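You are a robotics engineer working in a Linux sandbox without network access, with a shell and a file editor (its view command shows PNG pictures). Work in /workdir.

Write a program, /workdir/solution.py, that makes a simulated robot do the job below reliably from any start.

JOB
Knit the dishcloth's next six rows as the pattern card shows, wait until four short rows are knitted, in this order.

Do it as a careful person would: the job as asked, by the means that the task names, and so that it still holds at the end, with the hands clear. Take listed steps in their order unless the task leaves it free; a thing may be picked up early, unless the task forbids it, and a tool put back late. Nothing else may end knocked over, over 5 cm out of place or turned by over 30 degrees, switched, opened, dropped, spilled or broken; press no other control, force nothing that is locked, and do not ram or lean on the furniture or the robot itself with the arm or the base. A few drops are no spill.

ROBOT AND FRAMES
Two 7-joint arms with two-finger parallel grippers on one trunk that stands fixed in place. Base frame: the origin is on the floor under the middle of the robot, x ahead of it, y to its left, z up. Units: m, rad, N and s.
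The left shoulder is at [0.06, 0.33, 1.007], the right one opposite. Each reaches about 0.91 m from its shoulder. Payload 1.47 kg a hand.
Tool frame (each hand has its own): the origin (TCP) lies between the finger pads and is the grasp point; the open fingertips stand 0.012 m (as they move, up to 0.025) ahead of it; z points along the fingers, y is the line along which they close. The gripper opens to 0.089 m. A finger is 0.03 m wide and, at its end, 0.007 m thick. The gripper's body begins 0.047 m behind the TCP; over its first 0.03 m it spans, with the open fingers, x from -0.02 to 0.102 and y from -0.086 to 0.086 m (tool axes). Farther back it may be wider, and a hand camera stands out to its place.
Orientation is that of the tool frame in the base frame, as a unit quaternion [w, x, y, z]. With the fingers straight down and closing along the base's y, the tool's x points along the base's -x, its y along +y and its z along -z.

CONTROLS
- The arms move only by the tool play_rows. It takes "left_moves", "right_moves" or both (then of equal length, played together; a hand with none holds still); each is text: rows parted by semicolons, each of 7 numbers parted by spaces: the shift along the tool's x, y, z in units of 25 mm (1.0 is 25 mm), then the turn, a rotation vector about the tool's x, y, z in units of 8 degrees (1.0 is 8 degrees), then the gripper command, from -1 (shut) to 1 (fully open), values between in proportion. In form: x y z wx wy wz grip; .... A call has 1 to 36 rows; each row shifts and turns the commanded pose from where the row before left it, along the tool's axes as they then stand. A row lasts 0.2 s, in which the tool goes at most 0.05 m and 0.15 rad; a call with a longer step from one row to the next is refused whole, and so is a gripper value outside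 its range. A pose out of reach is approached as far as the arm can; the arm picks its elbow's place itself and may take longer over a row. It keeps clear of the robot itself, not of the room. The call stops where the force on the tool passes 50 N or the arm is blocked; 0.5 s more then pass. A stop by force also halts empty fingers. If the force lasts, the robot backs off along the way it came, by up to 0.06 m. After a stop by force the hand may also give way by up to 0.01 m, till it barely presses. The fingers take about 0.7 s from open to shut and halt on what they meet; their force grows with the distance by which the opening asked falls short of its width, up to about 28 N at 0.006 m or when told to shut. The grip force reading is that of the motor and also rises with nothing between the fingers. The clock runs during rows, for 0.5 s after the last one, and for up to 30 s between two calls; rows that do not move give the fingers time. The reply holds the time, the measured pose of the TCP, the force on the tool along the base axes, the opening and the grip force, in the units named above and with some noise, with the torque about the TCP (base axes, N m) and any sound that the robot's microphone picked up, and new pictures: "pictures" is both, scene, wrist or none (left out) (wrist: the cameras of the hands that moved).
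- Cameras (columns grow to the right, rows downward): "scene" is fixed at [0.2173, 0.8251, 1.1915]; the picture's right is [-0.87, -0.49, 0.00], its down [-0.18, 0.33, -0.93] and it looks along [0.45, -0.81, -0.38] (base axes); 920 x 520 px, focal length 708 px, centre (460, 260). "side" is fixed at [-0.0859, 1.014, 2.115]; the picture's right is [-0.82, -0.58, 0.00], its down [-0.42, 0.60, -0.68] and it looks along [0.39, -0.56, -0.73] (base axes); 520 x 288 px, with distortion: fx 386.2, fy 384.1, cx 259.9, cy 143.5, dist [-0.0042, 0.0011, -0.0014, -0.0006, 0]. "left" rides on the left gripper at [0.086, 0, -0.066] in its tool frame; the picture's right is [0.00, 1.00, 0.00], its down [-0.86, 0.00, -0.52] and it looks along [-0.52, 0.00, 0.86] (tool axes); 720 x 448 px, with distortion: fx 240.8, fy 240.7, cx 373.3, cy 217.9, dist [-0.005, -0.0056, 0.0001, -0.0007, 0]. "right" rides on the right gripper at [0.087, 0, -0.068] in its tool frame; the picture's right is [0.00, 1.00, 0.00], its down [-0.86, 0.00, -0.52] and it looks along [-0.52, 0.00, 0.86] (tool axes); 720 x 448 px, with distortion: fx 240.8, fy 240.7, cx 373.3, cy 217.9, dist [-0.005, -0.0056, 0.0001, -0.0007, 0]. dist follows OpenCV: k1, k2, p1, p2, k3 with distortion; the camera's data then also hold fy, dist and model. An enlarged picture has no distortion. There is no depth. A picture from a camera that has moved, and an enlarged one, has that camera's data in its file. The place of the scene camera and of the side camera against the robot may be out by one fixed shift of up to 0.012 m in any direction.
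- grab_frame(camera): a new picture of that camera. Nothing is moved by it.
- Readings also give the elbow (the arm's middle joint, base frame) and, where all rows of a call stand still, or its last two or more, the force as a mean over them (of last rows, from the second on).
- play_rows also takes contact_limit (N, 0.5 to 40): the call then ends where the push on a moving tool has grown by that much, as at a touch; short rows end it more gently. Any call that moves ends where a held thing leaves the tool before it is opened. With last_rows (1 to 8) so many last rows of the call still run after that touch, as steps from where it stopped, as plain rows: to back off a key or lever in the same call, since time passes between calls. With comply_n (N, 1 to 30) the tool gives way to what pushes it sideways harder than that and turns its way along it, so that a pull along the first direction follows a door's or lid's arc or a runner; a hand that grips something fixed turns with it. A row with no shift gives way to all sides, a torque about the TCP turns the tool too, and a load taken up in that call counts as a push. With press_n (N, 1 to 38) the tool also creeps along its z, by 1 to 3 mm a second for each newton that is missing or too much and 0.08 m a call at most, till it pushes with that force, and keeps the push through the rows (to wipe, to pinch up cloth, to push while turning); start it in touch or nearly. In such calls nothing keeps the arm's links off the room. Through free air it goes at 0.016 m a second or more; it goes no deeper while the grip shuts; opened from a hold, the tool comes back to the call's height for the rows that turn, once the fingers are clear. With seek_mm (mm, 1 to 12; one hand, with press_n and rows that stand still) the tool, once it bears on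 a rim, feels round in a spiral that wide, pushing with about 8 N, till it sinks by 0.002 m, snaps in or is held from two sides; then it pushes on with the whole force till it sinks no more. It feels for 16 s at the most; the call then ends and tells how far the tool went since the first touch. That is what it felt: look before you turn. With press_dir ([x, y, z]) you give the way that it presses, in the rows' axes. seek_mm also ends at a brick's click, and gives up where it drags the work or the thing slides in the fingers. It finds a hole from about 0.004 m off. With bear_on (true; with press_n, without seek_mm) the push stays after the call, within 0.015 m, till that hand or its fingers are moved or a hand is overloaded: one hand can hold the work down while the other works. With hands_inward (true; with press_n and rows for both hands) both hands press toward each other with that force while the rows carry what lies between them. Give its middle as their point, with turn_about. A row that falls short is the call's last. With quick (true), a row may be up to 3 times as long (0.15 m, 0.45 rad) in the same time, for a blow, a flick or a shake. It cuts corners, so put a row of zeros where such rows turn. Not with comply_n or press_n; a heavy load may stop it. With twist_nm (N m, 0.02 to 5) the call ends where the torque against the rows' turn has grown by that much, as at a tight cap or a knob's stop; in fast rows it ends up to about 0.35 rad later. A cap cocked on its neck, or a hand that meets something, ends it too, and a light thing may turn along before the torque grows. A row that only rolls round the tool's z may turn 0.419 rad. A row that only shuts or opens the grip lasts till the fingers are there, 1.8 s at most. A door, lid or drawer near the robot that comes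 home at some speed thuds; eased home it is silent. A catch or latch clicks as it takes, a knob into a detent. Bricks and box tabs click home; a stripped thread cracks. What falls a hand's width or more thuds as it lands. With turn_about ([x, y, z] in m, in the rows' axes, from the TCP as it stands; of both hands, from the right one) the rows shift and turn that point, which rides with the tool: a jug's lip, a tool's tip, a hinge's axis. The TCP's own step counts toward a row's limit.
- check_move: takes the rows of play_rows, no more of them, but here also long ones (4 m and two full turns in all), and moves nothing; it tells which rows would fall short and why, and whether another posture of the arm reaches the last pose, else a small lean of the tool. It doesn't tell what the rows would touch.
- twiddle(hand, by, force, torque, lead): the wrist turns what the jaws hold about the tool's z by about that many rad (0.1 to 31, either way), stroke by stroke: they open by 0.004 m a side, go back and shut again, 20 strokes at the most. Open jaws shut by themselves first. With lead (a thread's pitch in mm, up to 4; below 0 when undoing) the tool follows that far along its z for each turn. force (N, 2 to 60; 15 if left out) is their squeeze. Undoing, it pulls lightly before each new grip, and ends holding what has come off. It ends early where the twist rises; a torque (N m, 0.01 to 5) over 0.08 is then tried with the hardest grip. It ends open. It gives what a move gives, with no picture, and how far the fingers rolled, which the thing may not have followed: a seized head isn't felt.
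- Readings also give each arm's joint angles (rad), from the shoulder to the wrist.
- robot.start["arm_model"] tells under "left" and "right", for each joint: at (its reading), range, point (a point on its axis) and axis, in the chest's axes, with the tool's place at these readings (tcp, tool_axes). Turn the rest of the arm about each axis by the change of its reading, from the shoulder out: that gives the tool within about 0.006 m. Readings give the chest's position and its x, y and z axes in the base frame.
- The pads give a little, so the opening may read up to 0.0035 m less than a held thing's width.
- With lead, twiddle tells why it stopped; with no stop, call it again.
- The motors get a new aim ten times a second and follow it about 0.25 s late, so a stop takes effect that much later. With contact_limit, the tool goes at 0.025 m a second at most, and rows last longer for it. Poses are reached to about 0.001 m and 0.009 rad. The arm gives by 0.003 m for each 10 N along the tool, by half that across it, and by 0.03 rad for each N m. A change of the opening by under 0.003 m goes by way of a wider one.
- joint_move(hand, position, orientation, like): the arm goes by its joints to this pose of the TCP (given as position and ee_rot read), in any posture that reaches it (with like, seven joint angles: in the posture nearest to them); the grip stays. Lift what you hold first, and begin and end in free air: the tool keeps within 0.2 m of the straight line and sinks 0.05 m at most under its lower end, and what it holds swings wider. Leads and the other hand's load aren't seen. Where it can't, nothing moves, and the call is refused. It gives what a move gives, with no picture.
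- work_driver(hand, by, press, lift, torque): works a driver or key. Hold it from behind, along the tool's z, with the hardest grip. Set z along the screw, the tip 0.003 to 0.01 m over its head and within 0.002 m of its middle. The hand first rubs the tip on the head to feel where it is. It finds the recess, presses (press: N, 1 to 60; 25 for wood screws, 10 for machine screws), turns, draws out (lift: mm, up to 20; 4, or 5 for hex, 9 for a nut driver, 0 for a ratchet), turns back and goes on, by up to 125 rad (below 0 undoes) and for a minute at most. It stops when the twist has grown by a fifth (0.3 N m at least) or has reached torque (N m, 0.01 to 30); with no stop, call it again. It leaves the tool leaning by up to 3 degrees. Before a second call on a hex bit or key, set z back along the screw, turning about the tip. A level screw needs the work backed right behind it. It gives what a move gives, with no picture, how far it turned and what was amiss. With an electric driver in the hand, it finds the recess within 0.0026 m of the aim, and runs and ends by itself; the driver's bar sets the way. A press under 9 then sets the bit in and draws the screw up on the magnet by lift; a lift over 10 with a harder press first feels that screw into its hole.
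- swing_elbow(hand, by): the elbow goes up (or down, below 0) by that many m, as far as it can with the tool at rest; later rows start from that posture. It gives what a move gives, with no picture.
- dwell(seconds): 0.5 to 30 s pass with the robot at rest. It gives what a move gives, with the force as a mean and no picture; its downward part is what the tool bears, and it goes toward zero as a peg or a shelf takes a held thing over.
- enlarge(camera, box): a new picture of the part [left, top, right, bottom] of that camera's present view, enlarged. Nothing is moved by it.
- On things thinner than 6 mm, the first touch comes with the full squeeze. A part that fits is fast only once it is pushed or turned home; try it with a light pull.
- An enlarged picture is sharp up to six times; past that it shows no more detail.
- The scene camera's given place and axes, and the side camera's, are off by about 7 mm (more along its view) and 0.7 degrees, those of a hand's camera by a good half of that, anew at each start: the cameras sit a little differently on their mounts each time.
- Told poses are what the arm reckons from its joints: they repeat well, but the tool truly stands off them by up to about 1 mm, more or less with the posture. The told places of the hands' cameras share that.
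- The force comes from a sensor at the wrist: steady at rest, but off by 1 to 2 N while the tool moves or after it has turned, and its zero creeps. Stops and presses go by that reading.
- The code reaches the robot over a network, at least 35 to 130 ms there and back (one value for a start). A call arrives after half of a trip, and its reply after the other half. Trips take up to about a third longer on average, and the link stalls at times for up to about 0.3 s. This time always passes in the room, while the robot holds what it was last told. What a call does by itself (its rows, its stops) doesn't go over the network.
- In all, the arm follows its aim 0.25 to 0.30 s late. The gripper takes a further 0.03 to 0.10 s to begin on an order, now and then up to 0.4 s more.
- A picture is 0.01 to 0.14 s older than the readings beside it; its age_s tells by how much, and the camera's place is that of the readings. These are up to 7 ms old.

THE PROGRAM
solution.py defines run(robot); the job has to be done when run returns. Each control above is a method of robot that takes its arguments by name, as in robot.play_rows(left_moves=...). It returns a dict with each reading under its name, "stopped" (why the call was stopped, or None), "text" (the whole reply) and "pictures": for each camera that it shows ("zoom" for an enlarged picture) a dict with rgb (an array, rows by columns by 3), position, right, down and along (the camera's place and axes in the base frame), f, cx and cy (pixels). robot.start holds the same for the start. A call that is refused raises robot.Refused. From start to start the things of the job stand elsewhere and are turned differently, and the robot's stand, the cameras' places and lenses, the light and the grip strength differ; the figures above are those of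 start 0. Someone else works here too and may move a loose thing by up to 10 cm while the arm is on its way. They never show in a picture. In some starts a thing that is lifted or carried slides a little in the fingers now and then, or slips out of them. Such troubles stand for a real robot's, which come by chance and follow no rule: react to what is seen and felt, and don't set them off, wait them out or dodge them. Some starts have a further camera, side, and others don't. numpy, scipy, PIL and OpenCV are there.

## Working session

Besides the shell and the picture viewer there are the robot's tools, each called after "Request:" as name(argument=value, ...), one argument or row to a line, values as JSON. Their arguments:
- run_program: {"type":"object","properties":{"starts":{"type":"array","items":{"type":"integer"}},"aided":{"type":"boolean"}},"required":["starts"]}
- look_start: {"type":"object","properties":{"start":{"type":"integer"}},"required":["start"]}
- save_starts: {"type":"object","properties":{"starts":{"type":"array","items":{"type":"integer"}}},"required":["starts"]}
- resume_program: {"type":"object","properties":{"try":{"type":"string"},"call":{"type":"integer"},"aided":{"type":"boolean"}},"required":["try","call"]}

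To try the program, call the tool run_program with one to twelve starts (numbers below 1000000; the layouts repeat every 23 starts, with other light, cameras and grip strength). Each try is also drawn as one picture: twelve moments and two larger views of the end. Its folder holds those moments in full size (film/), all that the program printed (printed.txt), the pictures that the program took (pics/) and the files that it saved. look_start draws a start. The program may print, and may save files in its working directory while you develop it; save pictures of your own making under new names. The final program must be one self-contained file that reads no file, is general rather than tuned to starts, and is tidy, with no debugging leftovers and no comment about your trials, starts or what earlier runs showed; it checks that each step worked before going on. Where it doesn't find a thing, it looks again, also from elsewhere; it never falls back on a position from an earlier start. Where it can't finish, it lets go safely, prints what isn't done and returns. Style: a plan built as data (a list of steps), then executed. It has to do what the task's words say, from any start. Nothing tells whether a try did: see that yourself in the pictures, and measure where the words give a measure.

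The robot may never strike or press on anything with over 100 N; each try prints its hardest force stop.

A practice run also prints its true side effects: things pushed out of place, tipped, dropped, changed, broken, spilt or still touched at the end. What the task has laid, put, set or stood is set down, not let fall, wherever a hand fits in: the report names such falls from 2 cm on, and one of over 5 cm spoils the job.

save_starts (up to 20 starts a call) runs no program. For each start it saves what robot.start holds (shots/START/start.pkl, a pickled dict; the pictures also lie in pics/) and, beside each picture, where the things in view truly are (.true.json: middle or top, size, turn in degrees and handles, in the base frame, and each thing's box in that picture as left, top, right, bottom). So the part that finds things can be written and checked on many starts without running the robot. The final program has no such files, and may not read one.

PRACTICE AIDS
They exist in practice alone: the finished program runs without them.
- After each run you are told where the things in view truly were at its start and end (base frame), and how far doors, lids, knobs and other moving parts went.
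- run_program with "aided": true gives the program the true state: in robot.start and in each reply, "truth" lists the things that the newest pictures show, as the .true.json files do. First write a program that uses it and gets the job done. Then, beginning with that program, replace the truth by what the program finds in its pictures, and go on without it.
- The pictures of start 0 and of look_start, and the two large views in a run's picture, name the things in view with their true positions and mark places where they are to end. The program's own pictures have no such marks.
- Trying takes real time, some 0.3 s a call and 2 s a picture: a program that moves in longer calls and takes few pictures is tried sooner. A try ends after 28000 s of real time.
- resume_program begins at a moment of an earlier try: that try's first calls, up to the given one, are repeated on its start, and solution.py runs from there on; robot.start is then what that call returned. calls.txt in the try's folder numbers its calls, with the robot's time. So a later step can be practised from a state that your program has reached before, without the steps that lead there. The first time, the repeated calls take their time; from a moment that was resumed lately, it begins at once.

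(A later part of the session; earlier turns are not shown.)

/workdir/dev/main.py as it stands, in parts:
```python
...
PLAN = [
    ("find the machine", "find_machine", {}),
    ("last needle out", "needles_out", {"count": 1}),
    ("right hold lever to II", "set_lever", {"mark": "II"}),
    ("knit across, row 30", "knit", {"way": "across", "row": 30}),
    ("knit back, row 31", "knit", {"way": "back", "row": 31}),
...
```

View /workdir/pics/a.png

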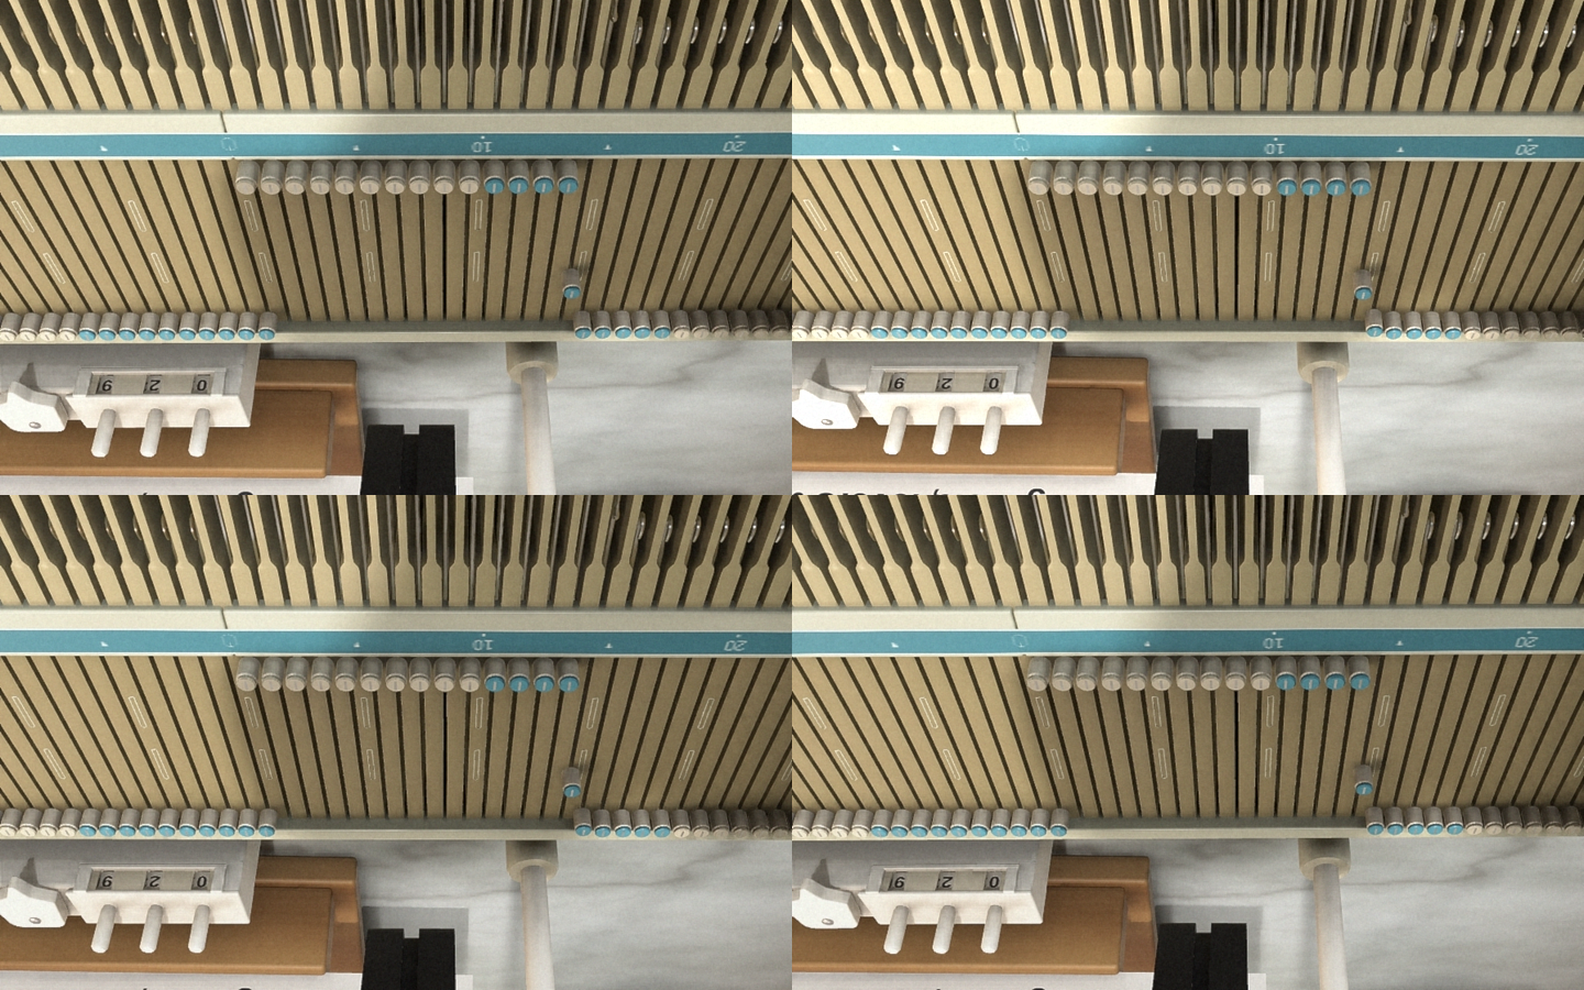

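```bash
cd /workdir && cat dev/main.py && ls runs | tail -40
```

```text
"""Knit rows 30 to 35 of the round dishcloth on the flat-bed machine.

The machine is found with the hand cameras. Its parts are described in the bed's
frame: x towards the back rail, y to the left, z up, with the origin at the zero
of the needle scale, on the line of the caps of needles that are fully out.
Needle 1 is the first one left of that zero.
"""
from contextlib import suppress
from itertools import combinations, product

import cv2
import numpy as np
from scipy import ndimage
from scipy.optimize import least_squares
from scipy.spatial.transform import Rotation

PLAN = [
    ("find the machine", "find_machine", {}),
    ("last needle out", "needles_out", {"count": 1}),
    ("right hold lever to II", "set_lever", {"mark": "II"}),
    ("knit across, row 30", "knit", {"way": "across", "row": 30}),
    ("knit back, row 31", "knit", {"way": "back", "row": 31}),
    ("right hold lever to I", "set_lever", {"mark": "I"}),
    ("two needles out at the right", "needles_out", {"count": 2}),
    ("knit across, short row 32", "knit", {"way": "across", "row": 32}),
    ("knit back, short row 33", "knit", {"way": "back", "row": 33}),
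    ("two more needles out at the right", "needles_out", {"count": 2}),
    ("knit across, short row 34", "knit", {"way": "across", "row": 34}),
    ("knit back, short row 35", "knit", {"way": "back", "row": 35}),
    ("hands clear", "clear_hands", {}),
]

# The machine's build, in metres.
PITCH = 0.0065
ROWS = {"out": 0.0, "work": 0.0473, "rest": 0.0695}
CAP_RADIUS = 0.0028
LANES = range(-5, 21)
KNITTING = np.array([-0.052, 0.060, -0.078])
DIAL_X, DIAL_Z, DIAL_RADIUS = -0.022, 0.027, 0.025
CARRIAGE_HALF = 0.092
CARRIAGE_END = {"across": -0.23, "back": 0.278}
WALL_X, WALL_Z = -0.094, 0.014
LEVER_X = {"I": 0.001, "II": -0.012}
LEVER_Z, LEVER_WIDTH = 0.017, 0.009
DIGITS = np.array([[0.101, -0.031, 0.001], [0.101, -0.048, 0.001], [0.101, -0.065, 0.001]])

# Gripper commands, and points of the fingertips in the tool's frame.
SHUT, FORK = -1.0, -0.5
FINGERS_HALF = 0.0065
TCP = np.zeros(3)
TOE = np.array([0.015, 0.0, 0.025])
HEEL = np.array([-0.015, 0.0, 0.025])

EASY_POSTURE = [0.5, 0.2, -0.2, 2.0, 0.0, 0.7, -2.3]
TRIES = 3


class Unfinished(Exception):
    """A step could not be done or confirmed."""


def attitude(yaw=0, lean=0, side=0):
    """Fingers down, turned by yaw, then pointing ahead by lean and to the left by side (degrees)."""
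    return Rotation.from_euler("zxy", [yaw, side, -lean], degrees=True) * Rotation.from_euler("y", np.pi)


# Poses of a hand: where it searches from (base frame), looks from and waits (bed's frame).
SEARCH_POSES = [([0.38, 0.18, 1.0], 15), ([0.38, 0.30, 0.98], 22), ([0.34, 0.14, 1.06], 15)]
FAR_LOOKS = [([-0.12, 0.05, 0.18], attitude(0, 25)), ([-0.10, 0.02, 0.15], attitude(0, 27))]
CLOSE_LOOKS = [([0.0, 0.05, 0.07], attitude(0, 27, 24)), ([0.02, 0.06, 0.09], attitude(52, 28, -4))]
LOOKS = [([-0.06, 0.05, 0.14], attitude(0, 24)), ([-0.04, 0.02, 0.12], attitude(0, 25)),
         ([-0.08, 0.07, 0.15], attitude(10, 26))]
FREE_X, FREE_Z = -0.15, 0.14
GATE = ([FREE_X, 0.08, FREE_Z], attitude(15, 10))
PARK = {"left": ([FREE_X, 0.39, FREE_Z], attitude(55, 5)), "right": ([FREE_X, -0.35, FREE_Z], attitude(-55, 5))}


class Frame:
    """A level frame, given in the base frame."""

    def __init__(self, origin=(0, 0, 0), yaw=0.0):
        self.origin, self.yaw = np.array(origin, float), yaw
        self.turn = Rotation.from_euler("z", yaw)

    def to_base(self, points):
        return self.turn.apply(points) + self.origin

    def from_base(self, points):
        return self.turn.inv().apply(points - self.origin)

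    def shifted(self, shift, yaw=0.0):
        return Frame(self.to_base(shift), self.yaw + yaw)


class View:
    """A picture with its camera placed in a frame; mount corrects the camera's told place and axes."""

    def __init__(self, picture, frame, mount=np.zeros(6)):
        axes = Rotation.from_matrix(np.column_stack([picture[k] for k in ("right", "down", "along")]))
        self.picture = picture
        self.position = frame.from_base(picture["position"] + axes.apply(mount[:3]))
        self.axes = (frame.turn.inv() * axes * Rotation.from_rotvec(mount[3:])).as_matrix()
        self.focal = np.array([picture["f"], picture.get("fy", picture["f"])])
        self.centre = np.array([picture["cx"], picture["cy"]])

    def colours(self, blur=0.8):
        return cv2.GaussianBlur(np.asarray(self.picture["rgb"], np.float32), (0, 0), blur)

    def project(self, points):
        seen = (np.asarray(points) - self.position) @ self.axes
        return self.centre + self.focal * seen[..., :2] / np.maximum(seen[..., 2:], 1e-3)

    def rays(self, pixels):
        flat = (np.asarray(pixels) - self.centre) / self.focal
        rays = np.concatenate([flat, np.ones_like(flat[..., :1])], -1) @ self.axes.T
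        return rays / np.linalg.norm(rays, axis=-1, keepdims=True)

    def on_level(self, pixels, z):
        rays = self.rays(pixels)
        return self.position + rays * (z - self.position[2]) / rays[..., 2:]

    def sample(self, image, points):
        """The image's values at a grid of points; zero outside the picture."""
        pixels = self.project(points).astype(np.float32)
        return cv2.remap(image, pixels[..., 0], pixels[..., 1], cv2.INTER_LINEAR)


def grid(x, y, z):
    return np.stack(np.broadcast_arrays(x, y, z), -1)


def lane_y(lane):
    return (lane - 0.5) * PITCH


def blobs(mask, smallest, largest):
    """Centres and areas of the patches of a mask."""
    _, _, stats, centres = cv2.connectedComponentsWithStats(mask.astype(np.uint8))
    areas = stats[1:, cv2.CC_STAT_AREA]
    keep = (areas >= smallest) & (areas <= largest)
    return centres[1:][keep], areas[keep]


def tealness(view):
    """How teal each pixel is; the most teal things in the picture come to about 1."""
    rgb = view.colours()
    teal = (rgb[..., 1:].min(-1) - rgb[..., 0]) / (rgb.max(-1) + 10)
    return teal / np.float32(max(np.percentile(teal, 99.5), 0.2))


def knitting_places(views):
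    """Places within reach where two views agree on something of the knitting's blue, likeliest first."""
    def patches(view):
        r, g, b = view.colours(1.2).transpose(2, 0, 1)
        mask = (b - r > 0.3 * b + 6) & (b - g > 0.13 * b) & (g > r)
        return [(view, *patch) for patch in zip(*blobs(ndimage.binary_closing(mask, np.ones((5, 5))), 25, 3e4))]

    found = []
    for first, second in combinations([patches(view) for view in views], 2):
        for pair in product(first, second):
            across = [np.eye(3) - np.outer(view.rays(pixel), view.rays(pixel)) for view, pixel, _ in pair]
            place = np.linalg.pinv(sum(across)) @ sum(a @ seen[0].position for a, seen in zip(across, pair))
            miss = max(np.linalg.norm((view.project(place) - pixel) / view.focal) for view, pixel, _ in pair)
            if miss < 0.035 and 0.35 < place[0] < 0.75 and abs(place[1]) < 0.4 and 0.5 < place[2] < 0.95:
                found.append((min(area / view.focal.prod() for view, _, area in pair), place))
    places = []
    for _, place in sorted(found, key=lambda item: -item[0]):
        if all(np.linalg.norm(place - other) > 0.04 for other in places):
            places.append(place)
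    return places[:3]


def teal_caps(view):
    """Pixels of the teal needle caps."""
    return blobs(ndimage.binary_fill_holes(tealness(view) > 0.33), 15, 900)[0]


def nearest_sites(points):
    """For each point, the nearest place where a teal cap can stand: they alternate with white ones by tens."""
    lanes = np.array([lane_y(n) for n in range(-29, 41) if (n - 1) % 20 >= 10])
    rows = np.array(list(ROWS.values()))
    return grid(rows[np.abs(points[..., :1] - rows).argmin(-1)],
                lanes[np.abs(points[..., 1:2] - lanes).argmin(-1)], 0.0)


def match_caps(view):
    """Tell which teal cap is which: the shift and yaw of the bed in the view's frame, the sites and their pixels."""
    pixels = teal_caps(view)
    if len(pixels) < 12:
        return None
    points = view.on_level(pixels, 0.0)
    gaps = (points[:, None] - points).reshape(-1, 3)
    gaps = gaps[(np.abs(np.linalg.norm(gaps, axis=1) / PITCH - 1) < 0.35) & (gaps[:, 1] > 0)]
    if len(gaps) < 8:
        return None
    yaw = float(np.median(np.arctan2(-gaps[:, 0], gaps[:, 1])))
    turned = Frame(yaw=yaw)
    anchors = grid(ROWS["rest"], lane_y(np.array([-1, 0, 19, 20])), 0.0)
    best_score, best = 0, None
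    for z in np.arange(-0.05, 0.05, 0.001):
        points = turned.from_base(view.on_level(pixels, z))
        shifts = (points[:, None] - anchors).reshape(-1, 3)
        shifts = shifts[np.abs(shifts).max(1) < 0.064]
        placed = points - shifts[:, None]
        sites = nearest_sites(placed)
        misses = np.linalg.norm(placed - sites, axis=-1)
        scores = np.exp(-(misses / 0.0015) ** 2).sum(1)
        if scores.max(initial=0) > best_score:
            k = scores.argmax()
            near = misses[k] < 0.002
            best_score, best = scores[k], (turned.to_base(shifts[k]), yaw, sites[k][near], pixels[near])
    return best if best_score > 11 else None


def adjust(frame, sightings):
    """Fit the bed's frame and the camera's mount to caps seen from several sides; also gives the miss in pixels."""
    def misses(values):
        bed = frame.shifted(values[:3], values[3])
        return np.concatenate([(View(picture, bed, values[4:]).project(sites) - pixels).ravel()
                               for picture, sites, pixels in sightings])

    spread = np.repeat([0.005, 0.01], 3)
    values = least_squares(lambda v: np.r_[misses(v), v[4:] / spread], np.zeros(10), loss="soft_l1", x_scale=1e-3).x
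    return frame.shifted(values[:3], values[3]), values[4:], np.sqrt(np.mean(misses(values) ** 2))


def read_needles(view):
    """Which needles are fully out and which in work: their butts are bluer than the tan bed."""
    xs = np.arange(-0.004, 0.052, 0.00025)
    rgb = view.colours()
    across = np.linspace(-0.0018, 0.0018, 11)
    strips = np.array([view.sample(rgb, grid(xs[:, None], lane_y(lane) + across, 0.0)).mean(1) for lane in LANES])
    blueness = strips[..., 2] / (strips[..., :2].mean(-1) + 1)
    blueness /= np.median(blueness[:, (xs > 0.008) & (xs < 0.028)]) + 1e-6
    present = {row: blueness[:, np.abs(xs - ROWS[row] + 0.001) < 0.002].mean(1) > 1.13 for row in ("out", "work")}
    slopes = ndimage.gaussian_filter1d(blueness, 3, axis=1, order=1)
    centres = xs[slopes[:, xs < 0.015].argmin(1)] - CAP_RADIUS
    rows = np.select([present["work"], present["out"] & (centres < ROWS["out"] + 0.002)], ["work", "out"], "elsewhere")
    return dict(zip(LANES, rows.tolist()))


def glyph(figure):
    """A dark figure as the counter prints it, at ten pixels to the millimetre."""
    ink = cv2.putText(np.zeros((120, 120), np.uint8), str(figure), (20, 100), cv2.FONT_HERSHEY_SIMPLEX, 3, 255, 9)
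    left, top, width, height = cv2.boundingRect(ink)
    half = 9 if figure == 1 else 15
    ink = np.pad(cv2.resize(ink[top:top + height, left:left + width], (2 * half, 44)), [(4, 4), (18 - half,) * 2])
    return cv2.GaussianBlur(-ink.astype(np.float32), (0, 0), 3)


def read_counter(view, numbers):
    """Which of these numbers the row counter shows, or None."""
    offsets = np.arange(50, -51, -1) * 0.0001
    grey = view.colours().mean(-1)
    windows = [view.sample(grey, place + grid(0.0, offsets, offsets[:, None])) for place in DIGITS]
    fits = {number: [cv2.matchTemplate(window, glyph(int(figure)), cv2.TM_CCOEFF_NORMED).max()
                     for window, figure in zip(windows, f"{number:03d}")] for number in numbers}
    best = max(numbers, key=lambda number: sum(fits[number]))
    return best if min(fits[best]) > 0.55 else None


def read_carriage(view):
    """The carriage's place along the bed, from the teal ring round its dial, or None."""
    ys = np.arange(-0.45, 0.45, 0.0005)
    angles = np.radians(np.arange(-70, 71, 4)) + np.arctan2(view.position[1] - ys, view.position[0] - DIAL_X)[:, None]
    teal = np.clip(tealness(view) / 0.35, 0, 1)
    ring = grid(DIAL_X + DIAL_RADIUS * np.cos(angles), ys[:, None] + DIAL_RADIUS * np.sin(angles), DIAL_Z)
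    arcs = np.array([view.sample(teal, ring + [0, 0, dz]) for dz in np.linspace(-0.004, 0.004, 9)])
    quarters = arcs.reshape(len(arcs), len(ys), 4, -1).mean(-1)
    scores = quarters.min(-1).max(0)
    return float(np.median(ys[scores > 0.95 * scores.max()])) if scores.max() > 0.5 else None


class Arm:
    """One arm, moved along straight lines between poses."""

    def __init__(self, robot, hand):
        self.robot, self.hand = robot, hand
        self.side = 1 if hand == "left" else -1
        self.reply = robot.start
        self.frame = Frame()
        self.grip = SHUT
        self.first_pose = self.pose()
        self.first_view = View(robot.start["pictures"][hand], Frame())

    def reading(self, name):
        return np.array(self.reply[f"{self.hand}_{name}"], float)

    def pose(self):
        return self.reading("position"), Rotation.from_quat(np.roll(self.reading("ee_rot"), -1))

    def where(self, point=TCP):
        position, turn = self.pose()
        return self.frame.from_base(position + turn.apply(point))

    def rows(self, poses, point, step):
        position, turn = self.pose()
        rows = []
        for place, stance in poses:
            goal_turn = turn if stance is None else self.frame.turn * stance
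            goal = self.frame.to_base(place) - goal_turn.apply(point)
            spin = (turn.inv() * goal_turn).as_rotvec()
            count = int(np.ceil(max(np.linalg.norm(goal - position) / step, np.linalg.norm(spin) / 0.12, 1)))
            for _ in range(count):
                rows.append(np.r_[turn.inv().apply(goal - position) / 0.025, np.degrees(spin) / 8] / count)
                turn = turn * Rotation.from_rotvec(spin / count)
            position = goal
        return rows + [np.zeros(6)] * 2

    def play(self, poses, point, step, **options):
        rows = [" ".join(f"{v:.5f}" for v in (*row, self.grip)) for row in self.rows(poses, point, step)]
        for first in range(0, len(rows), 36):
            self.reply = self.robot.play_rows(**{f"{self.hand}_moves": "; ".join(rows[first:first + 36])}, **options)
            if "thud" in self.reply["text"]:
                print("Something was heard to fall.")
            if self.reply["stopped"]:
                break
        return self.where(point) - poses[-1][0]

    def travel(self, *poses, point=TCP):
        """Carry a point of the tool through free air."""
        miss = np.linalg.norm(self.play(poses, point, 0.03))
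        if self.reply["stopped"] or miss > 0.015:
            raise Unfinished(f"the {self.hand} hand did not get where it was sent")

    def feel(self, place, stance, point, limit, step=0.002):
        """Move slowly, stopping at a push of limit newtons; gives the point's offset from the place."""
        return self.play([(place, stance)], point, step, contact_limit=limit)

    def unwind(self):
        """In free air, bring the arm back to the posture that reaches all along the bed."""
        with suppress(self.robot.Refused):
            self.reply = self.robot.joint_move(hand=self.hand, position=self.reading("position").tolist(),
                                               orientation=self.reading("ee_rot").tolist(), like=EASY_POSTURE)

    def zoom(self, place, half_width):
        """An enlarged picture round a place, from this hand's camera."""
        position, turn = self.pose()
        first_position, first_turn = self.first_pose
        view = self.first_view
        spot = first_position + (first_turn * turn.inv()).apply(self.frame.to_base(place) - position)
        size = np.array(view.picture["rgb"].shape[1::-1])
        depth = (spot - view.position) @ view.axes[:, 2]
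        half = size * np.clip(view.focal[0] * half_width / depth / size[0], 1 / 12, 1 / 2)
        middle = np.clip(view.project(spot), half, size - half)
        box = [int(v) for v in (*(middle - half), *(middle + half))]
        return self.robot.enlarge(camera=self.hand, box=box)["pictures"]["zoom"]


class Knitter:
    """The steps of the plan. The left hand looks and does the fine work; each hand pushes the carriage one way."""

    def __init__(self, robot):
        self.robot = robot
        self.left, self.right = Arm(robot, "left"), Arm(robot, "right")
        self.bed = None
        self.mount = np.zeros(6)
        self.needles = {}
        self.carriage = None
        self.lever = "I"

    def use_frame(self, frame):
        self.left.frame = self.right.frame = frame

    def view(self, place, half_width):
        return View(self.left.zoom(place, half_width), self.left.frame, self.mount)

    def needle_view(self, half_width=0.12):
        return self.view([0.035, 0.035, 0.0], half_width)

    def seek_knitting(self):
        """Yield places where the knitting may hang, looking from one pair of drawn-back poses after another."""
        for (x, y, z), lean in SEARCH_POSES:
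            self.use_frame(Frame())
            for arm in (self.left, self.right):
                now = arm.where()
                arm.travel(([min(now[0], x + 0.04), now[1], z], None), ([x, arm.side * y, z], attitude(0, lean)))
            yield from knitting_places([View(self.robot.grab_frame(camera=camera)["pictures"][camera], Frame())
                                        for camera in ("left", "right", "scene")])

    def sight_caps(self, pose, half_width):
        """Look at the caps from a pose and move the working frame onto them."""
        self.left.travel(pose)
        view = self.needle_view(half_width)
        match = match_caps(view)
        if match is None:
            return None
        shift, yaw, sites, pixels = match
        self.use_frame(self.left.frame.shifted(shift, yaw))
        return view.picture, sites, pixels

    def measure_bed(self, knitting):
        """Confirm from afar that the bed is over this knitting, then measure it from close by."""
        self.use_frame(Frame(knitting - KNITTING))
        self.right.travel(PARK["right"])
        self.left.travel(GATE)
        self.left.unwind()
        if not any(self.sight_caps(pose, 0.16) for pose in FAR_LOOKS):
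            return False
        for look in LOOKS:
            offset = np.subtract(look[0], LOOKS[0][0]) / 2
            poses = [(place + offset, stance) for place, stance in CLOSE_LOOKS] + [look]
            sightings = [self.sight_caps(pose, 0.125) for pose in poses]
            if all(sightings):
                bed, mount, miss = adjust(self.left.frame, sightings)
                if miss < 1.5:
                    self.bed, self.mount = bed, mount
                    self.use_frame(bed)
                    return True
        return False

    def look_round(self):
        """Bring the left hand to one looking pose after another, the nearest first."""
        for pose in sorted(LOOKS, key=lambda look: np.linalg.norm(self.left.where() - look[0]) > 0.005):
            if np.linalg.norm(self.left.where() - pose[0]) > 0.005:
                self.left.travel(pose)
            yield

    def find_carriage(self, near):
        """Find the carriage along the bed, trying first where it should be."""
        for _ in self.look_round():
            for y, half_width in [(near, 0.08), (0.3, 0.14), (0.1, 0.14), (-0.1, 0.14), (-0.3, 0.14)]:
                self.carriage = read_carriage(self.view([DIAL_X, y, DIAL_Z], half_width))
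                if self.carriage is not None:
                    return
        raise Unfinished("the carriage is not to be seen")

    def see_needles(self, good):
        """Read the needles, from further poses while the reading is not a good one."""
        for _ in self.look_round():
            self.needles = read_needles(self.needle_view())
            if good():
                return True
        return False

    def check_counter(self, row):
        readings = []
        for _ in self.look_round():
            readings.append(read_counter(self.view(DIGITS[1], 0.04), (row - 1, row)))
            if readings[-1] == row:
                return
        if None not in readings:
            raise Unfinished("the row counter did not count the row")
        print(f"The counter can't be read after row {row}; the carriage and the needles show the row is done.")

    def lanes(self, row):
        return [lane for lane in LANES if self.needles[lane] == row]

    def find_machine(self):
        if not any(self.measure_bed(place) for place in self.seek_knitting()):
            raise Unfinished("the needle bed is not to be seen")

        def one_left_in_work():
            out = self.lanes("out")
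            return out and out[-1] - out[0] + 1 == len(out) and self.lanes("work") == [out[-1] + 1]

        if not self.see_needles(one_left_in_work):
            raise Unfinished("the needles do not stand as the card's first step needs them")
        self.find_carriage(CARRIAGE_END["back"])

    def needles_out(self, count):
        """Push the rightmost working needles out to hold."""
        chosen = self.lanes("work")[:count]
        wanted = {**self.needles, **dict.fromkeys(chosen, "out")}
        if self.carriage - CARRIAGE_HALF < lane_y(chosen[-1]) + 0.07:
            raise Unfinished("the carriage is not clear at the left")
        y = np.mean([lane_y(lane) for lane in chosen])
        if wanted.get(chosen[-1] + 1) == "work":
            y = lane_y(chosen[-1]) + 0.0012 - FINGERS_HALF
        for _ in range(TRIES):
            self.push_butts(y)
            if self.see_needles(lambda: self.needles == wanted):
                return
            if any(self.needles[lane] != wanted[lane] for lane in LANES if lane not in chosen):
                raise Unfinished("another needle is out of its place")
            y += 0.001 if self.needles[chosen[-1]] != "out" else -0.001
        raise Unfinished("the needles did not come fully out")

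    def push_butts(self, y):
        """Set the shut fingertips down behind the working butts and draw them to the front."""
        arm, stance = self.left, attitude(0, 28)
        behind, front, low = ROWS["work"] + 0.008, ROWS["out"] + 0.0025, -0.0055
        arm.travel(([0.03, y, 0.03], stance), point=TOE)
        arm.feel([behind, y, 0.008], stance, TOE, 3, step=0.004)
        miss = arm.feel([behind, y, low], stance, TOE, 3)
        if abs(miss[1]) < 0.0012 and miss[2] < 0.003:
            arm.feel([front, y, low], stance, TOE, 5, step=0.005)
        x = min(arm.where(TOE)[0] + 0.005, behind)
        arm.travel(([x, y, low + 0.003], stance), ([x, y, 0.02], stance), ([0.0, y, 0.05], stance), point=TOE)

    def set_lever(self, mark):
        """Slide the right hold lever to a mark, with its knob between the parted fingers."""
        arm, stance = self.left, attitude(90, 10, 25)
        start, goal = LEVER_X[self.lever], LEVER_X[mark]
        way = np.sign(goal - start)
        for _ in range(TRIES):
            y = self.carriage - CARRIAGE_HALF - 0.005
            arm.grip = FORK
            arm.travel(([-0.04, 0.05, 0.07], attitude(70, 18, 10)), ([start, y - 0.025, 0.04], stance), point=HEEL)
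            play = (arm.reading("opening") - LEVER_WIDTH) / 2
            arm.feel([start, y - 0.01, 0.032], stance, HEEL, 3, step=0.004)
            done = False
            if np.linalg.norm(arm.feel([start, y, LEVER_Z], stance, HEEL, 3)) < 0.003:
                arm.feel([goal + way * (play + 0.003), y, LEVER_Z], stance, HEEL, 8, step=0.001)
                home = abs(arm.where(HEEL)[0] - way * play - goal) < 0.004
                done = home and ("click" in arm.reply["text"] or np.linalg.norm(arm.reading("contact_force")) > 2)
            x = goal if done else np.clip(arm.where(HEEL)[0], LEVER_X["II"], LEVER_X["I"])
            arm.feel([x, *arm.where(HEEL)[1:]], stance, HEEL, 8)
            arm.travel(([x, y - 0.025, 0.045], stance), point=HEEL)
            arm.grip = SHUT
            arm.travel(([-0.04, 0.05, 0.07], attitude(70, 18, 10)), point=HEEL)
            self.find_carriage(self.carriage)
            if done:
                self.lever = mark
                return
        raise Unfinished("the lever did not go to its mark")

    def knit(self, way, row):
        """Push the carriage over the needles and the row counter, then check all three."""
        goal = CARRIAGE_END[way]
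        wanted = dict(self.needles)
        if way == "across" and self.lever == "II":
            wanted.update(dict.fromkeys(self.lanes("out"), "work"))
        for _ in range(TRIES):
            self.push_carriage(goal)
            self.find_carriage(goal)
            if np.sign(goal) * (goal - self.carriage) < 0.012:
                break
        else:
            raise Unfinished("the carriage did not get to the end of the row")
        if not self.see_needles(lambda: self.needles == wanted):
            raise Unfinished("the needles do not stand as they should after the row")
        self.check_counter(row)

    def push_carriage(self, goal):
        """Set shut fingers to the carriage's side wall, feel that it runs freely, and push it in one even stroke."""
        arm = self.left if goal < self.carriage else self.right
        side = arm.side
        stance = attitude(65 * side, 15, -15 * side)
        corner = TOE - [0, side * FINGERS_HALF, 0]
        start = self.carriage + side * (CARRIAGE_HALF + 0.02)
        self.left.travel(GATE, PARK["left"])
        arm.travel(([WALL_X, start, 0.12], stance), point=corner)
        arm.unwind()
        arm.travel(([WALL_X, start, 0.05], stance), point=corner)
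        beside = np.linalg.norm(arm.feel([WALL_X, start, WALL_Z], stance, corner, 4, step=0.005)) < 0.005
        if beside:
            arm.feel([WALL_X, start - side * 0.03, WALL_Z], stance, corner, 15, step=0.005)
        if beside and not arm.reply["stopped"]:
            arm.play([([WALL_X, goal + side * CARRIAGE_HALF, WALL_Z], stance)], corner, step=0.02)
        y = arm.where(corner)[1] + side * 0.015
        arm.travel(([WALL_X, y, WALL_Z + 0.005], stance), ([WALL_X, y, 0.06], stance), point=corner)
        if arm is self.right:
            arm.travel(([FREE_X, y - 0.05, FREE_Z], PARK["right"][1]), PARK["right"])
        self.left.travel(GATE)
        self.left.unwind()

    def clear_hands(self):
        """Lift each hand straight up, bring it in front of the bed and put it aside."""
        for arm in (self.left, self.right):
            x, y, z = arm.where()
            arm.travel(([x, y, max(z, 0.07)], None), ([min(x, FREE_X), y, FREE_Z], None), PARK[arm.hand])


def run(robot):
    knitter = Knitter(robot)
    for index, (name, action, arguments) in enumerate(PLAN):
        try:
            getattr(knitter, action)(**arguments)
        except (Unfinished, robot.Refused) as trouble:
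            print(f"Stopped at '{name}': {trouble}.")
            print("Not done:", "; ".join(step[0] for step in PLAN[index:]))
            try:
                if knitter.bed is not None:
                    knitter.clear_hands()
            except (Unfinished, robot.Refused) as further:
                print(f"The hands are not clear: {further}.")
            return
    print("Rows 30 to 35 are knitted.")
027_start79
028_start100
028_start102
028_start92
028_start93
028_start94
028_start96
028_start97
028_start99
029_start115
029_start116
029_start117
029_start118
029_start119
029_start120
029_start122
029_start123
030_start100
030_start138
030_start139
030_start140
030_start141
030_start142
030_start143
030_start144
030_start145
030_start147
030_start148
030_start93
031_start12
031_start13
031_start14
031_start15
031_start16
031_start17
031_start18
031_start19
031_start20
031_start21
031_start22
```

```bash
cd /workdir && cat dev/hooks.py && cat dev/vw.py && cat runs/031_start22/calls.txt && cat runs/031_start22/printed.txt
```

```text
# ---- development hooks (not part of the final program)
import os, pickle, time
np.set_printoptions(precision=1, suppress=True, linewidth=200)
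LOG=[]
def log(*a):
    LOG.append(' '.join(str(x) for x in a)); open('log.txt','w').write('\n'.join(LOG)+'\n')
TR={}
def upd(r):
    for t in r.get('truth') or []: TR[t['name']]=t
_play=Arm.play
def play(s,poses,point,step,**o):
    m=_play(s,poses,point,step,**o); r=s.reply
    log('  ',s.hand[0],'t=%.1f'%r['time'],'feel' if o else 'go  ',np.array(poses[-1][0])*1000,'miss',m*1000,'F',s.reading('contact_force'),'q',s.reading('joint angles'),'ez %.2f'%s.reading('elbow')[2],(r['stopped'] or '')[:60],[l for l in r['text'].split('\n') if 'heard' in l] or '')
    return m
Arm.play=play
_re=Arm.unwind
def re_(s):
    z=s.reading('elbow'); p=s.where(); _re(s)
    if abs(s.reading('elbow')-z).max()>0: log('   unwind',s.hand,z*1000,s.reading('elbow')*1000,'tool moved',(s.where()-p)*1000,s.reading('joint angles'),s.reply['time'])
Arm.unwind=re_
VIEWS=[]
_view=Knitter.view
def view(s,place,hw):
    v=_view(s,place,hw); VIEWS.append(dict(place=list(place),hw=hw,picture={k:x for k,x in v.picture.items() if k!='rgb'},origin=s.left.frame.origin,yaw=s.left.frame.yaw,mount=s.mount,step=STEP[0],png=cv2.imencode('.png',np.asarray(v.picture['rgb']))[1]))
    pickle.dump(VIEWS,open('views.pkl','wb')); return v
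Knitter.view=view
def wrap(name,show):
    f=globals()[name]
    def g(*a,**k):
        r=f(*a,**k); log(name,'view',len(VIEWS)-1,None if r is None else show(r)); return r
    globals()[name]=g
wrap('knitting_places',lambda r:[p*1000 for p in r])
wrap('match_caps',lambda r:(r[0]*1000,round(np.degrees(r[1]),2),len(r[2])))
wrap('adjust',lambda r:(r[0].origin*1000,round(np.degrees(r[0].yaw),2),r[1]*1000,round(r[2],2)))
wrap('read_needles',lambda r:''.join(x[0] for x in r.values()))
wrap('read_carriage',lambda r:round(r*1000,1))
if 'read_counter' in globals(): wrap('read_counter',lambda r:r)
STEP=[0]
for a in {p[1] for p in PLAN}:
    def mk(a,f):
        def g(s,**k):
            STEP[0]+=1; t=time.time(); log('STEP',a,k); f(s,**k); log('   real %.0f s'%(time.time()-t))
        return g
    setattr(Knitter,a,mk(a,getattr(Knitter,a)))

_knit=Knitter.knit
def knit(s,way,row):
    _knit(s,way=way,row=row)
    if row==35:
        s.left.travel(([-0.10,0.06,0.07],attitude(0,22))); s.view([-0.06,0.05,-0.02],0.075); s.left.travel(LOOKS[0])
Knitter.knit=knit
import sys,pickle,glob; sys.path.insert(0,'/workdir/dev')
from main import *
MS=[(.675,-.05),(.575,0),(.625,.1),(.625,-.05),(.575,-.1),(.575,.05),(.625,-.05),(.625,.05),(.675,-.05),(.625,-.05),(.675,.05),(.625,-.05)]
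def rundir(n): return n if '/' in str(n) else glob.glob('/workdir/runs/%03d_*'%int(n))[0]
def views(n):
    V=pickle.load(open(rundir(n)+'/views.pkl','rb'))
    for v in V:
        v['picture']['rgb']=cv2.imdecode(v['png'],1); v['view']=View(v['picture'],Frame(v['origin'],v['yaw']),v['mount'])
    return V
def sheet(ims,cols,out,sc=1):
    ims=list(ims); ims+=[np.zeros_like(ims[0])]*(-len(ims)%cols)
    W=np.vstack([np.hstack(ims[i:i+cols]) for i in range(0,len(ims),cols)])
    cv2.imwrite(out,cv2.resize(W[:,:,::-1],None,fx=sc,fy=sc,interpolation=cv2.INTER_AREA))
if __name__=='__main__':
    V=views(sys.argv[1]); sheet([V[int(i)]['picture']['rgb'] for i in sys.argv[4:]],int(sys.argv[2]),'/workdir/pics/a.png',float(sys.argv[3]))
1 1.9 s play_rows
2 4.0 s play_rows
3 4.1 s grab_frame
4 4.2 s grab_frame
5 4.3 s grab_frame
6 7.2 s play_rows
7 9.5 s play_rows
8 11.1 s joint_move
9 13.0 s play_rows
10 13.1 s enlarge
11 15.4 s play_rows
12 15.5 s enlarge
13 18.4 s play_rows
14 18.6 s enlarge
15 21.3 s play_rows
16 21.4 s enlarge
17 22.8 s play_rows
18 22.9 s enlarge
19 23.1 s enlarge
20 25.2 s play_rows
21 28.1 s play_rows
22 29.6 s play_rows
23 31.6 s play_rows
24 33.5 s play_rows
25 33.6 s enlarge
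26 35.1 s play_rows
27 35.2 s enlarge
28 36.9 s play_rows
29 37.0 s enlarge
30 39.1 s play_rows
31 42.0 s play_rows
32 43.2 s play_rows
33 45.3 s play_rows
34 47.2 s play_rows
35 47.4 s enlarge
36 48.9 s play_rows
37 49.0 s enlarge
38 50.7 s play_rows
39 50.9 s enlarge
40 52.9 s play_rows
41 55.9 s play_rows
42 57.2 s play_rows
43 59.3 s play_rows
44 61.2 s play_rows
45 61.3 s enlarge
46 62.8 s play_rows
47 62.9 s enlarge
48 64.6 s play_rows
49 64.7 s enlarge
50 68.8 s play_rows
51 70.5 s play_rows
Stopped at 'last needle out': the needles did not come fully out.
Not done: last needle out; right hold lever to II; knit across, row 30; knit back, row 31; right hold lever to I; two needles out at the right; knit across, short row 32; knit back, short row 33; two more needles out at the right; knit across, short row 34; knit back, short row 35; hands clear
```

```bash
cd /workdir && cat dev/main.py dev/hooks.py > solution.py && cat >> solution.py <<'E'
PLAN[:]=PLAN[:2]
E
for d in runs/030_* runs/028_*; do echo $d $(grep '^adjust' $d/log.txt | tail -1); grep -m1 'feel \[ *55.3 .* -5.5\]' $d/log.txt | cut -c1-110; done
```

```text
runs/030_start100 adjust view 3 (array([672.8, -49.2, 803.5]), np.float64(-0.1), array([ 0.7, 1. , 2. , -3.4, -0.9, 4.4]), np.float64(0.28))
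   l t=27.3 feel [55.3 94.2 -5.5] miss [-0.   0.5  0.4] F [-0.2  0.2 -0.4] q [ 0.4  0.8 -0.   1.5 -0.4  0.5 -2
runs/030_start138 adjust view 3 (array([672.2, -50.4, 803.3]), np.float64(-0.36), array([ 0.8, -3.6, -1. , -0.6, 2.3, 0.3]), np.float64(0.23))
   l t=28.6 feel [55.3 94.2 -5.5] miss [0.2 0.7 0.3] F [ 0.  -0.1  0.1] q [ 0.4  0.8 -0.   1.5 -0.4  0.5 -2.4]
runs/030_start139 adjust view 3 (array([572.6, 1. , 802.3]), np.float64(0.03), array([ 4. , -1.1, 0.1, -0.4, -5.2, -1.3]), np.float64(0.23))
   l t=28.0 feel [55.3 94.2 -5.5] miss [-0.2  0.3  0.6] F [-0.3 -0.1 -0.2] q [ 0.5  0.5 -0.1  2.  -0.6  0.3 -2
runs/030_start140 adjust view 3 (array([621.8, 100.8, 803.2]), np.float64(-0.31), array([ 0.3, 0.3, 1. , 0.2, -1. , -1.6]), np.float64(0.31))
   l t=31.1 feel [55.3 94.2 -5.5] miss [-0.  -0.3  0.1] F [0.  0.1 0.1] q [ 0.2  0.5 -0.   2.  -0.4  0.2 -2.5]
runs/030_start141 adjust view 3 (array([623.3, -49.7, 803.8]), np.float64(0.06), array([-0. , 2.3, -3.6, 0.3, 6.6, -4.4]), np.float64(0.26))
   l t=27.9 feel [55.3 94.2 -5.5] miss [-0.6  0.2  0.2] F [0.3 0.3 0.1] q [ 0.5  0.6 -0.   1.7 -0.5  0.4 -2.2]
runs/030_start142 adjust view 3 (array([ 573.3, -100. , 803.7]), np.float64(-0.09), array([-2.8, 0.8, -5.3, -4.1, 6.6, 7.6]), np.float64(0.2))
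   l t=31.2 feel [55.3 94.2 -5.5] miss [-0.7  0.5  0.2] F [-0.3 -0.2  0. ] q [ 0.7  0.6 -0.2  1.8 -0.4  0.4 -2
runs/030_start143 adjust view 3 (array([574.1, 49.8, 803. ]), np.float64(0.08), array([ 1.6, 0.9, 11.7, 1. , -1.7, -1.7]), np.float64(0.27))
   l t=29.5 feel [55.3 94.2 -5.5] miss [ 0.7  0.7 -0. ] F [0.4 0.3 0.3] q [ 0.3  0.4  0.   2.1 -0.7  0.2 -2.2]
runs/030_start144 adjust view 3 (array([621.7, -50.5, 802.6]), np.float64(-0.18), array([ 3.4, -2. , -8.4, 4.2, 5.7, -7.4]), np.float64(0.24))
   l t=30.0 feel [55.3 94.2 -5.5] miss [-0.4 -0.3  0.4] F [ 0.1 -0.1  0. ] q [ 0.2  0.7  0.3  1.7 -0.8  0.5 -2
runs/030_start145 adjust view 3 (array([622.6, 50. , 804.1]), np.float64(-0.1), array([ 0.1, 1.8, -0.5, 12.7, 0.7, -2.8]), np.float64(0.24))
   l t=29.7 feel [55.3 94.2 -5.5] miss [ 0.3  0.6 -0.5] F [0.2 0.1 0.3] q [ 0.2  0.5  0.   1.9 -0.6  0.3 -2.3]
runs/030_start147 adjust view 3 (array([622.6, -50.3, 803.5]), np.float64(-0.09), array([ 0.4, 5. , -4. , -0.6, -0.7, -0.3]), np.float64(0.31))
   l t=29.4 feel [55.3 94.2 -5.5] miss [0.3 0.1 0.4] F [ 0.3 -0.3  0. ] q [ 0.5  0.6 -0.   1.7 -0.5  0.4 -2.2]
runs/030_start148 adjust view 3 (array([673.5, 50.1, 802.7]), np.float64(0.27), array([ 0.1, 2.7, -8.4, -1.9, 15. , -0.4]), np.float64(0.28))
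   l t=28.8 feel [55.3 94.2 -5.5] miss [-0.2 -0.2  0.4] F [ 0.1 -0.1  0. ] q [ 0.2  0.7  0.1  1.7 -0.5  0.4 -2
runs/030_start93 adjust view 3 (array([572.2, -0.4, 803.5]), np.float64(-0.08), array([ 0.2, 1.4, -4.4, 2.8, 2.4, -8.6]), np.float64(0.27))
   l t=29.1 feel [55.3 94.2 -5.5] miss [ 0.2  0.  -0.7] F [-0.3 -0.4  0.3] q [ 0.5  0.5 -0.1  2.  -0.6  0.3 -2
runs/028_start100 adjust view 3 (array([673.2, -49.6, 803.4]), np.float64(0.01), array([ 0. , 1.1, 2.1, -3.1, 1.4, 3.6]), np.float64(0.25))
   l t=26.4 feel [55.3 94.2 -5.5] miss [ 0.  -0.1 -0.1] F [0.3 0.3 0.3] q [ 0.4  0.8 -0.   1.5 -0.4  0.5 -2.4]
runs/028_start102 adjust view 3 (array([672.4, 50.6, 803.9]), np.float64(-0.17), array([ 1.7, 0.7, 1.1, 0.5, -3.3, 0.2]), np.float64(0.24))
   l t=27.7 feel [55.3 94.2 -5.5] miss [-0.4 -0.3 -0.6] F [0.  0.4 0.2] q [ 0.5  0.7 -0.3  1.7  0.   0.3 -2.8]
runs/028_start92 adjust view 3 (array([673.5, -50.1, 802.5]), np.float64(0.1), array([ 1.6, 1.3, 0.6, 2.8, 1.2, -4.2]), np.float64(0.23))
   l t=31.0 feel [55.3 94.2 -5.5] miss [-0.2 -0.8  0. ] F [-0.4 -0.2  0.2] q [ 0.4  0.8 -0.   1.5 -0.4  0.5 -2
runs/028_start93 adjust view 3 (array([572. , -0.4, 803.6]), np.float64(-0.14), array([ 0.6, 1.2, -4.7, 1.9, 0.8, -8. ]), np.float64(0.27))
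   l t=27.0 feel [55.3 94.2 -5.5] miss [ 0.2 -0.  -0.5] F [ 0.2 -0.1 -0.3] q [ 0.8  0.5 -0.4  2.  -0.2  0.2 -2
runs/028_start94 adjust view 3 (array([622.9, 100.2, 800.8]), np.float64(0.26), array([-1.2, 2.5, 9.1, 2.5, 5.5, -2.6]), np.float64(0.32))
   l t=32.3 feel [55.3 94.2 -5.5] miss [-0.8 -0.6 -0.6] F [0.1 0.  0.3] q [ 0.2  0.5 -0.   2.  -0.5  0.2 -2.5]
runs/028_start96 adjust view 3 (array([ 572.8, -100.1, 803. ]), np.float64(0.01), array([-2.8, -1.4, 2.1, 0.3, 0.6, 7.2]), np.float64(0.22))
   l t=28.4 feel [55.3 94.2 -5.5] miss [ 0.7  0.4 -0. ] F [-0.5 -0.1 -0.2] q [ 0.5  0.6  0.   1.8 -0.7  0.4 -2
runs/028_start97 adjust view 3 (array([573.5, 50.1, 803.8]), np.float64(0.11), array([-0.4, 5.3, 9.4, 7.8, 5.1, 6.6]), np.float64(0.26))
   l t=32.5 feel [55.3 94.2 -5.5] miss [ 1.1 -0.4  0. ] F [ 0.3 -0.1 -0.3] q [ 0.3  0.4  0.   2.1 -0.7  0.2 -2
runs/028_start99 adjust view 3 (array([625.4, 50. , 803.3]), np.float64(0.16), array([-1.5, 1. , 0.4, 0.4, -1.8, 6.6]), np.float64(0.28))
   l t=31.5 feel [55.3 94.2 -5.5] miss [ 0.6 -0.5  0.1] F [0.1 0.1 0.1] q [ 0.3  0.5  0.   1.9 -0.6  0.3 -2.4]
```

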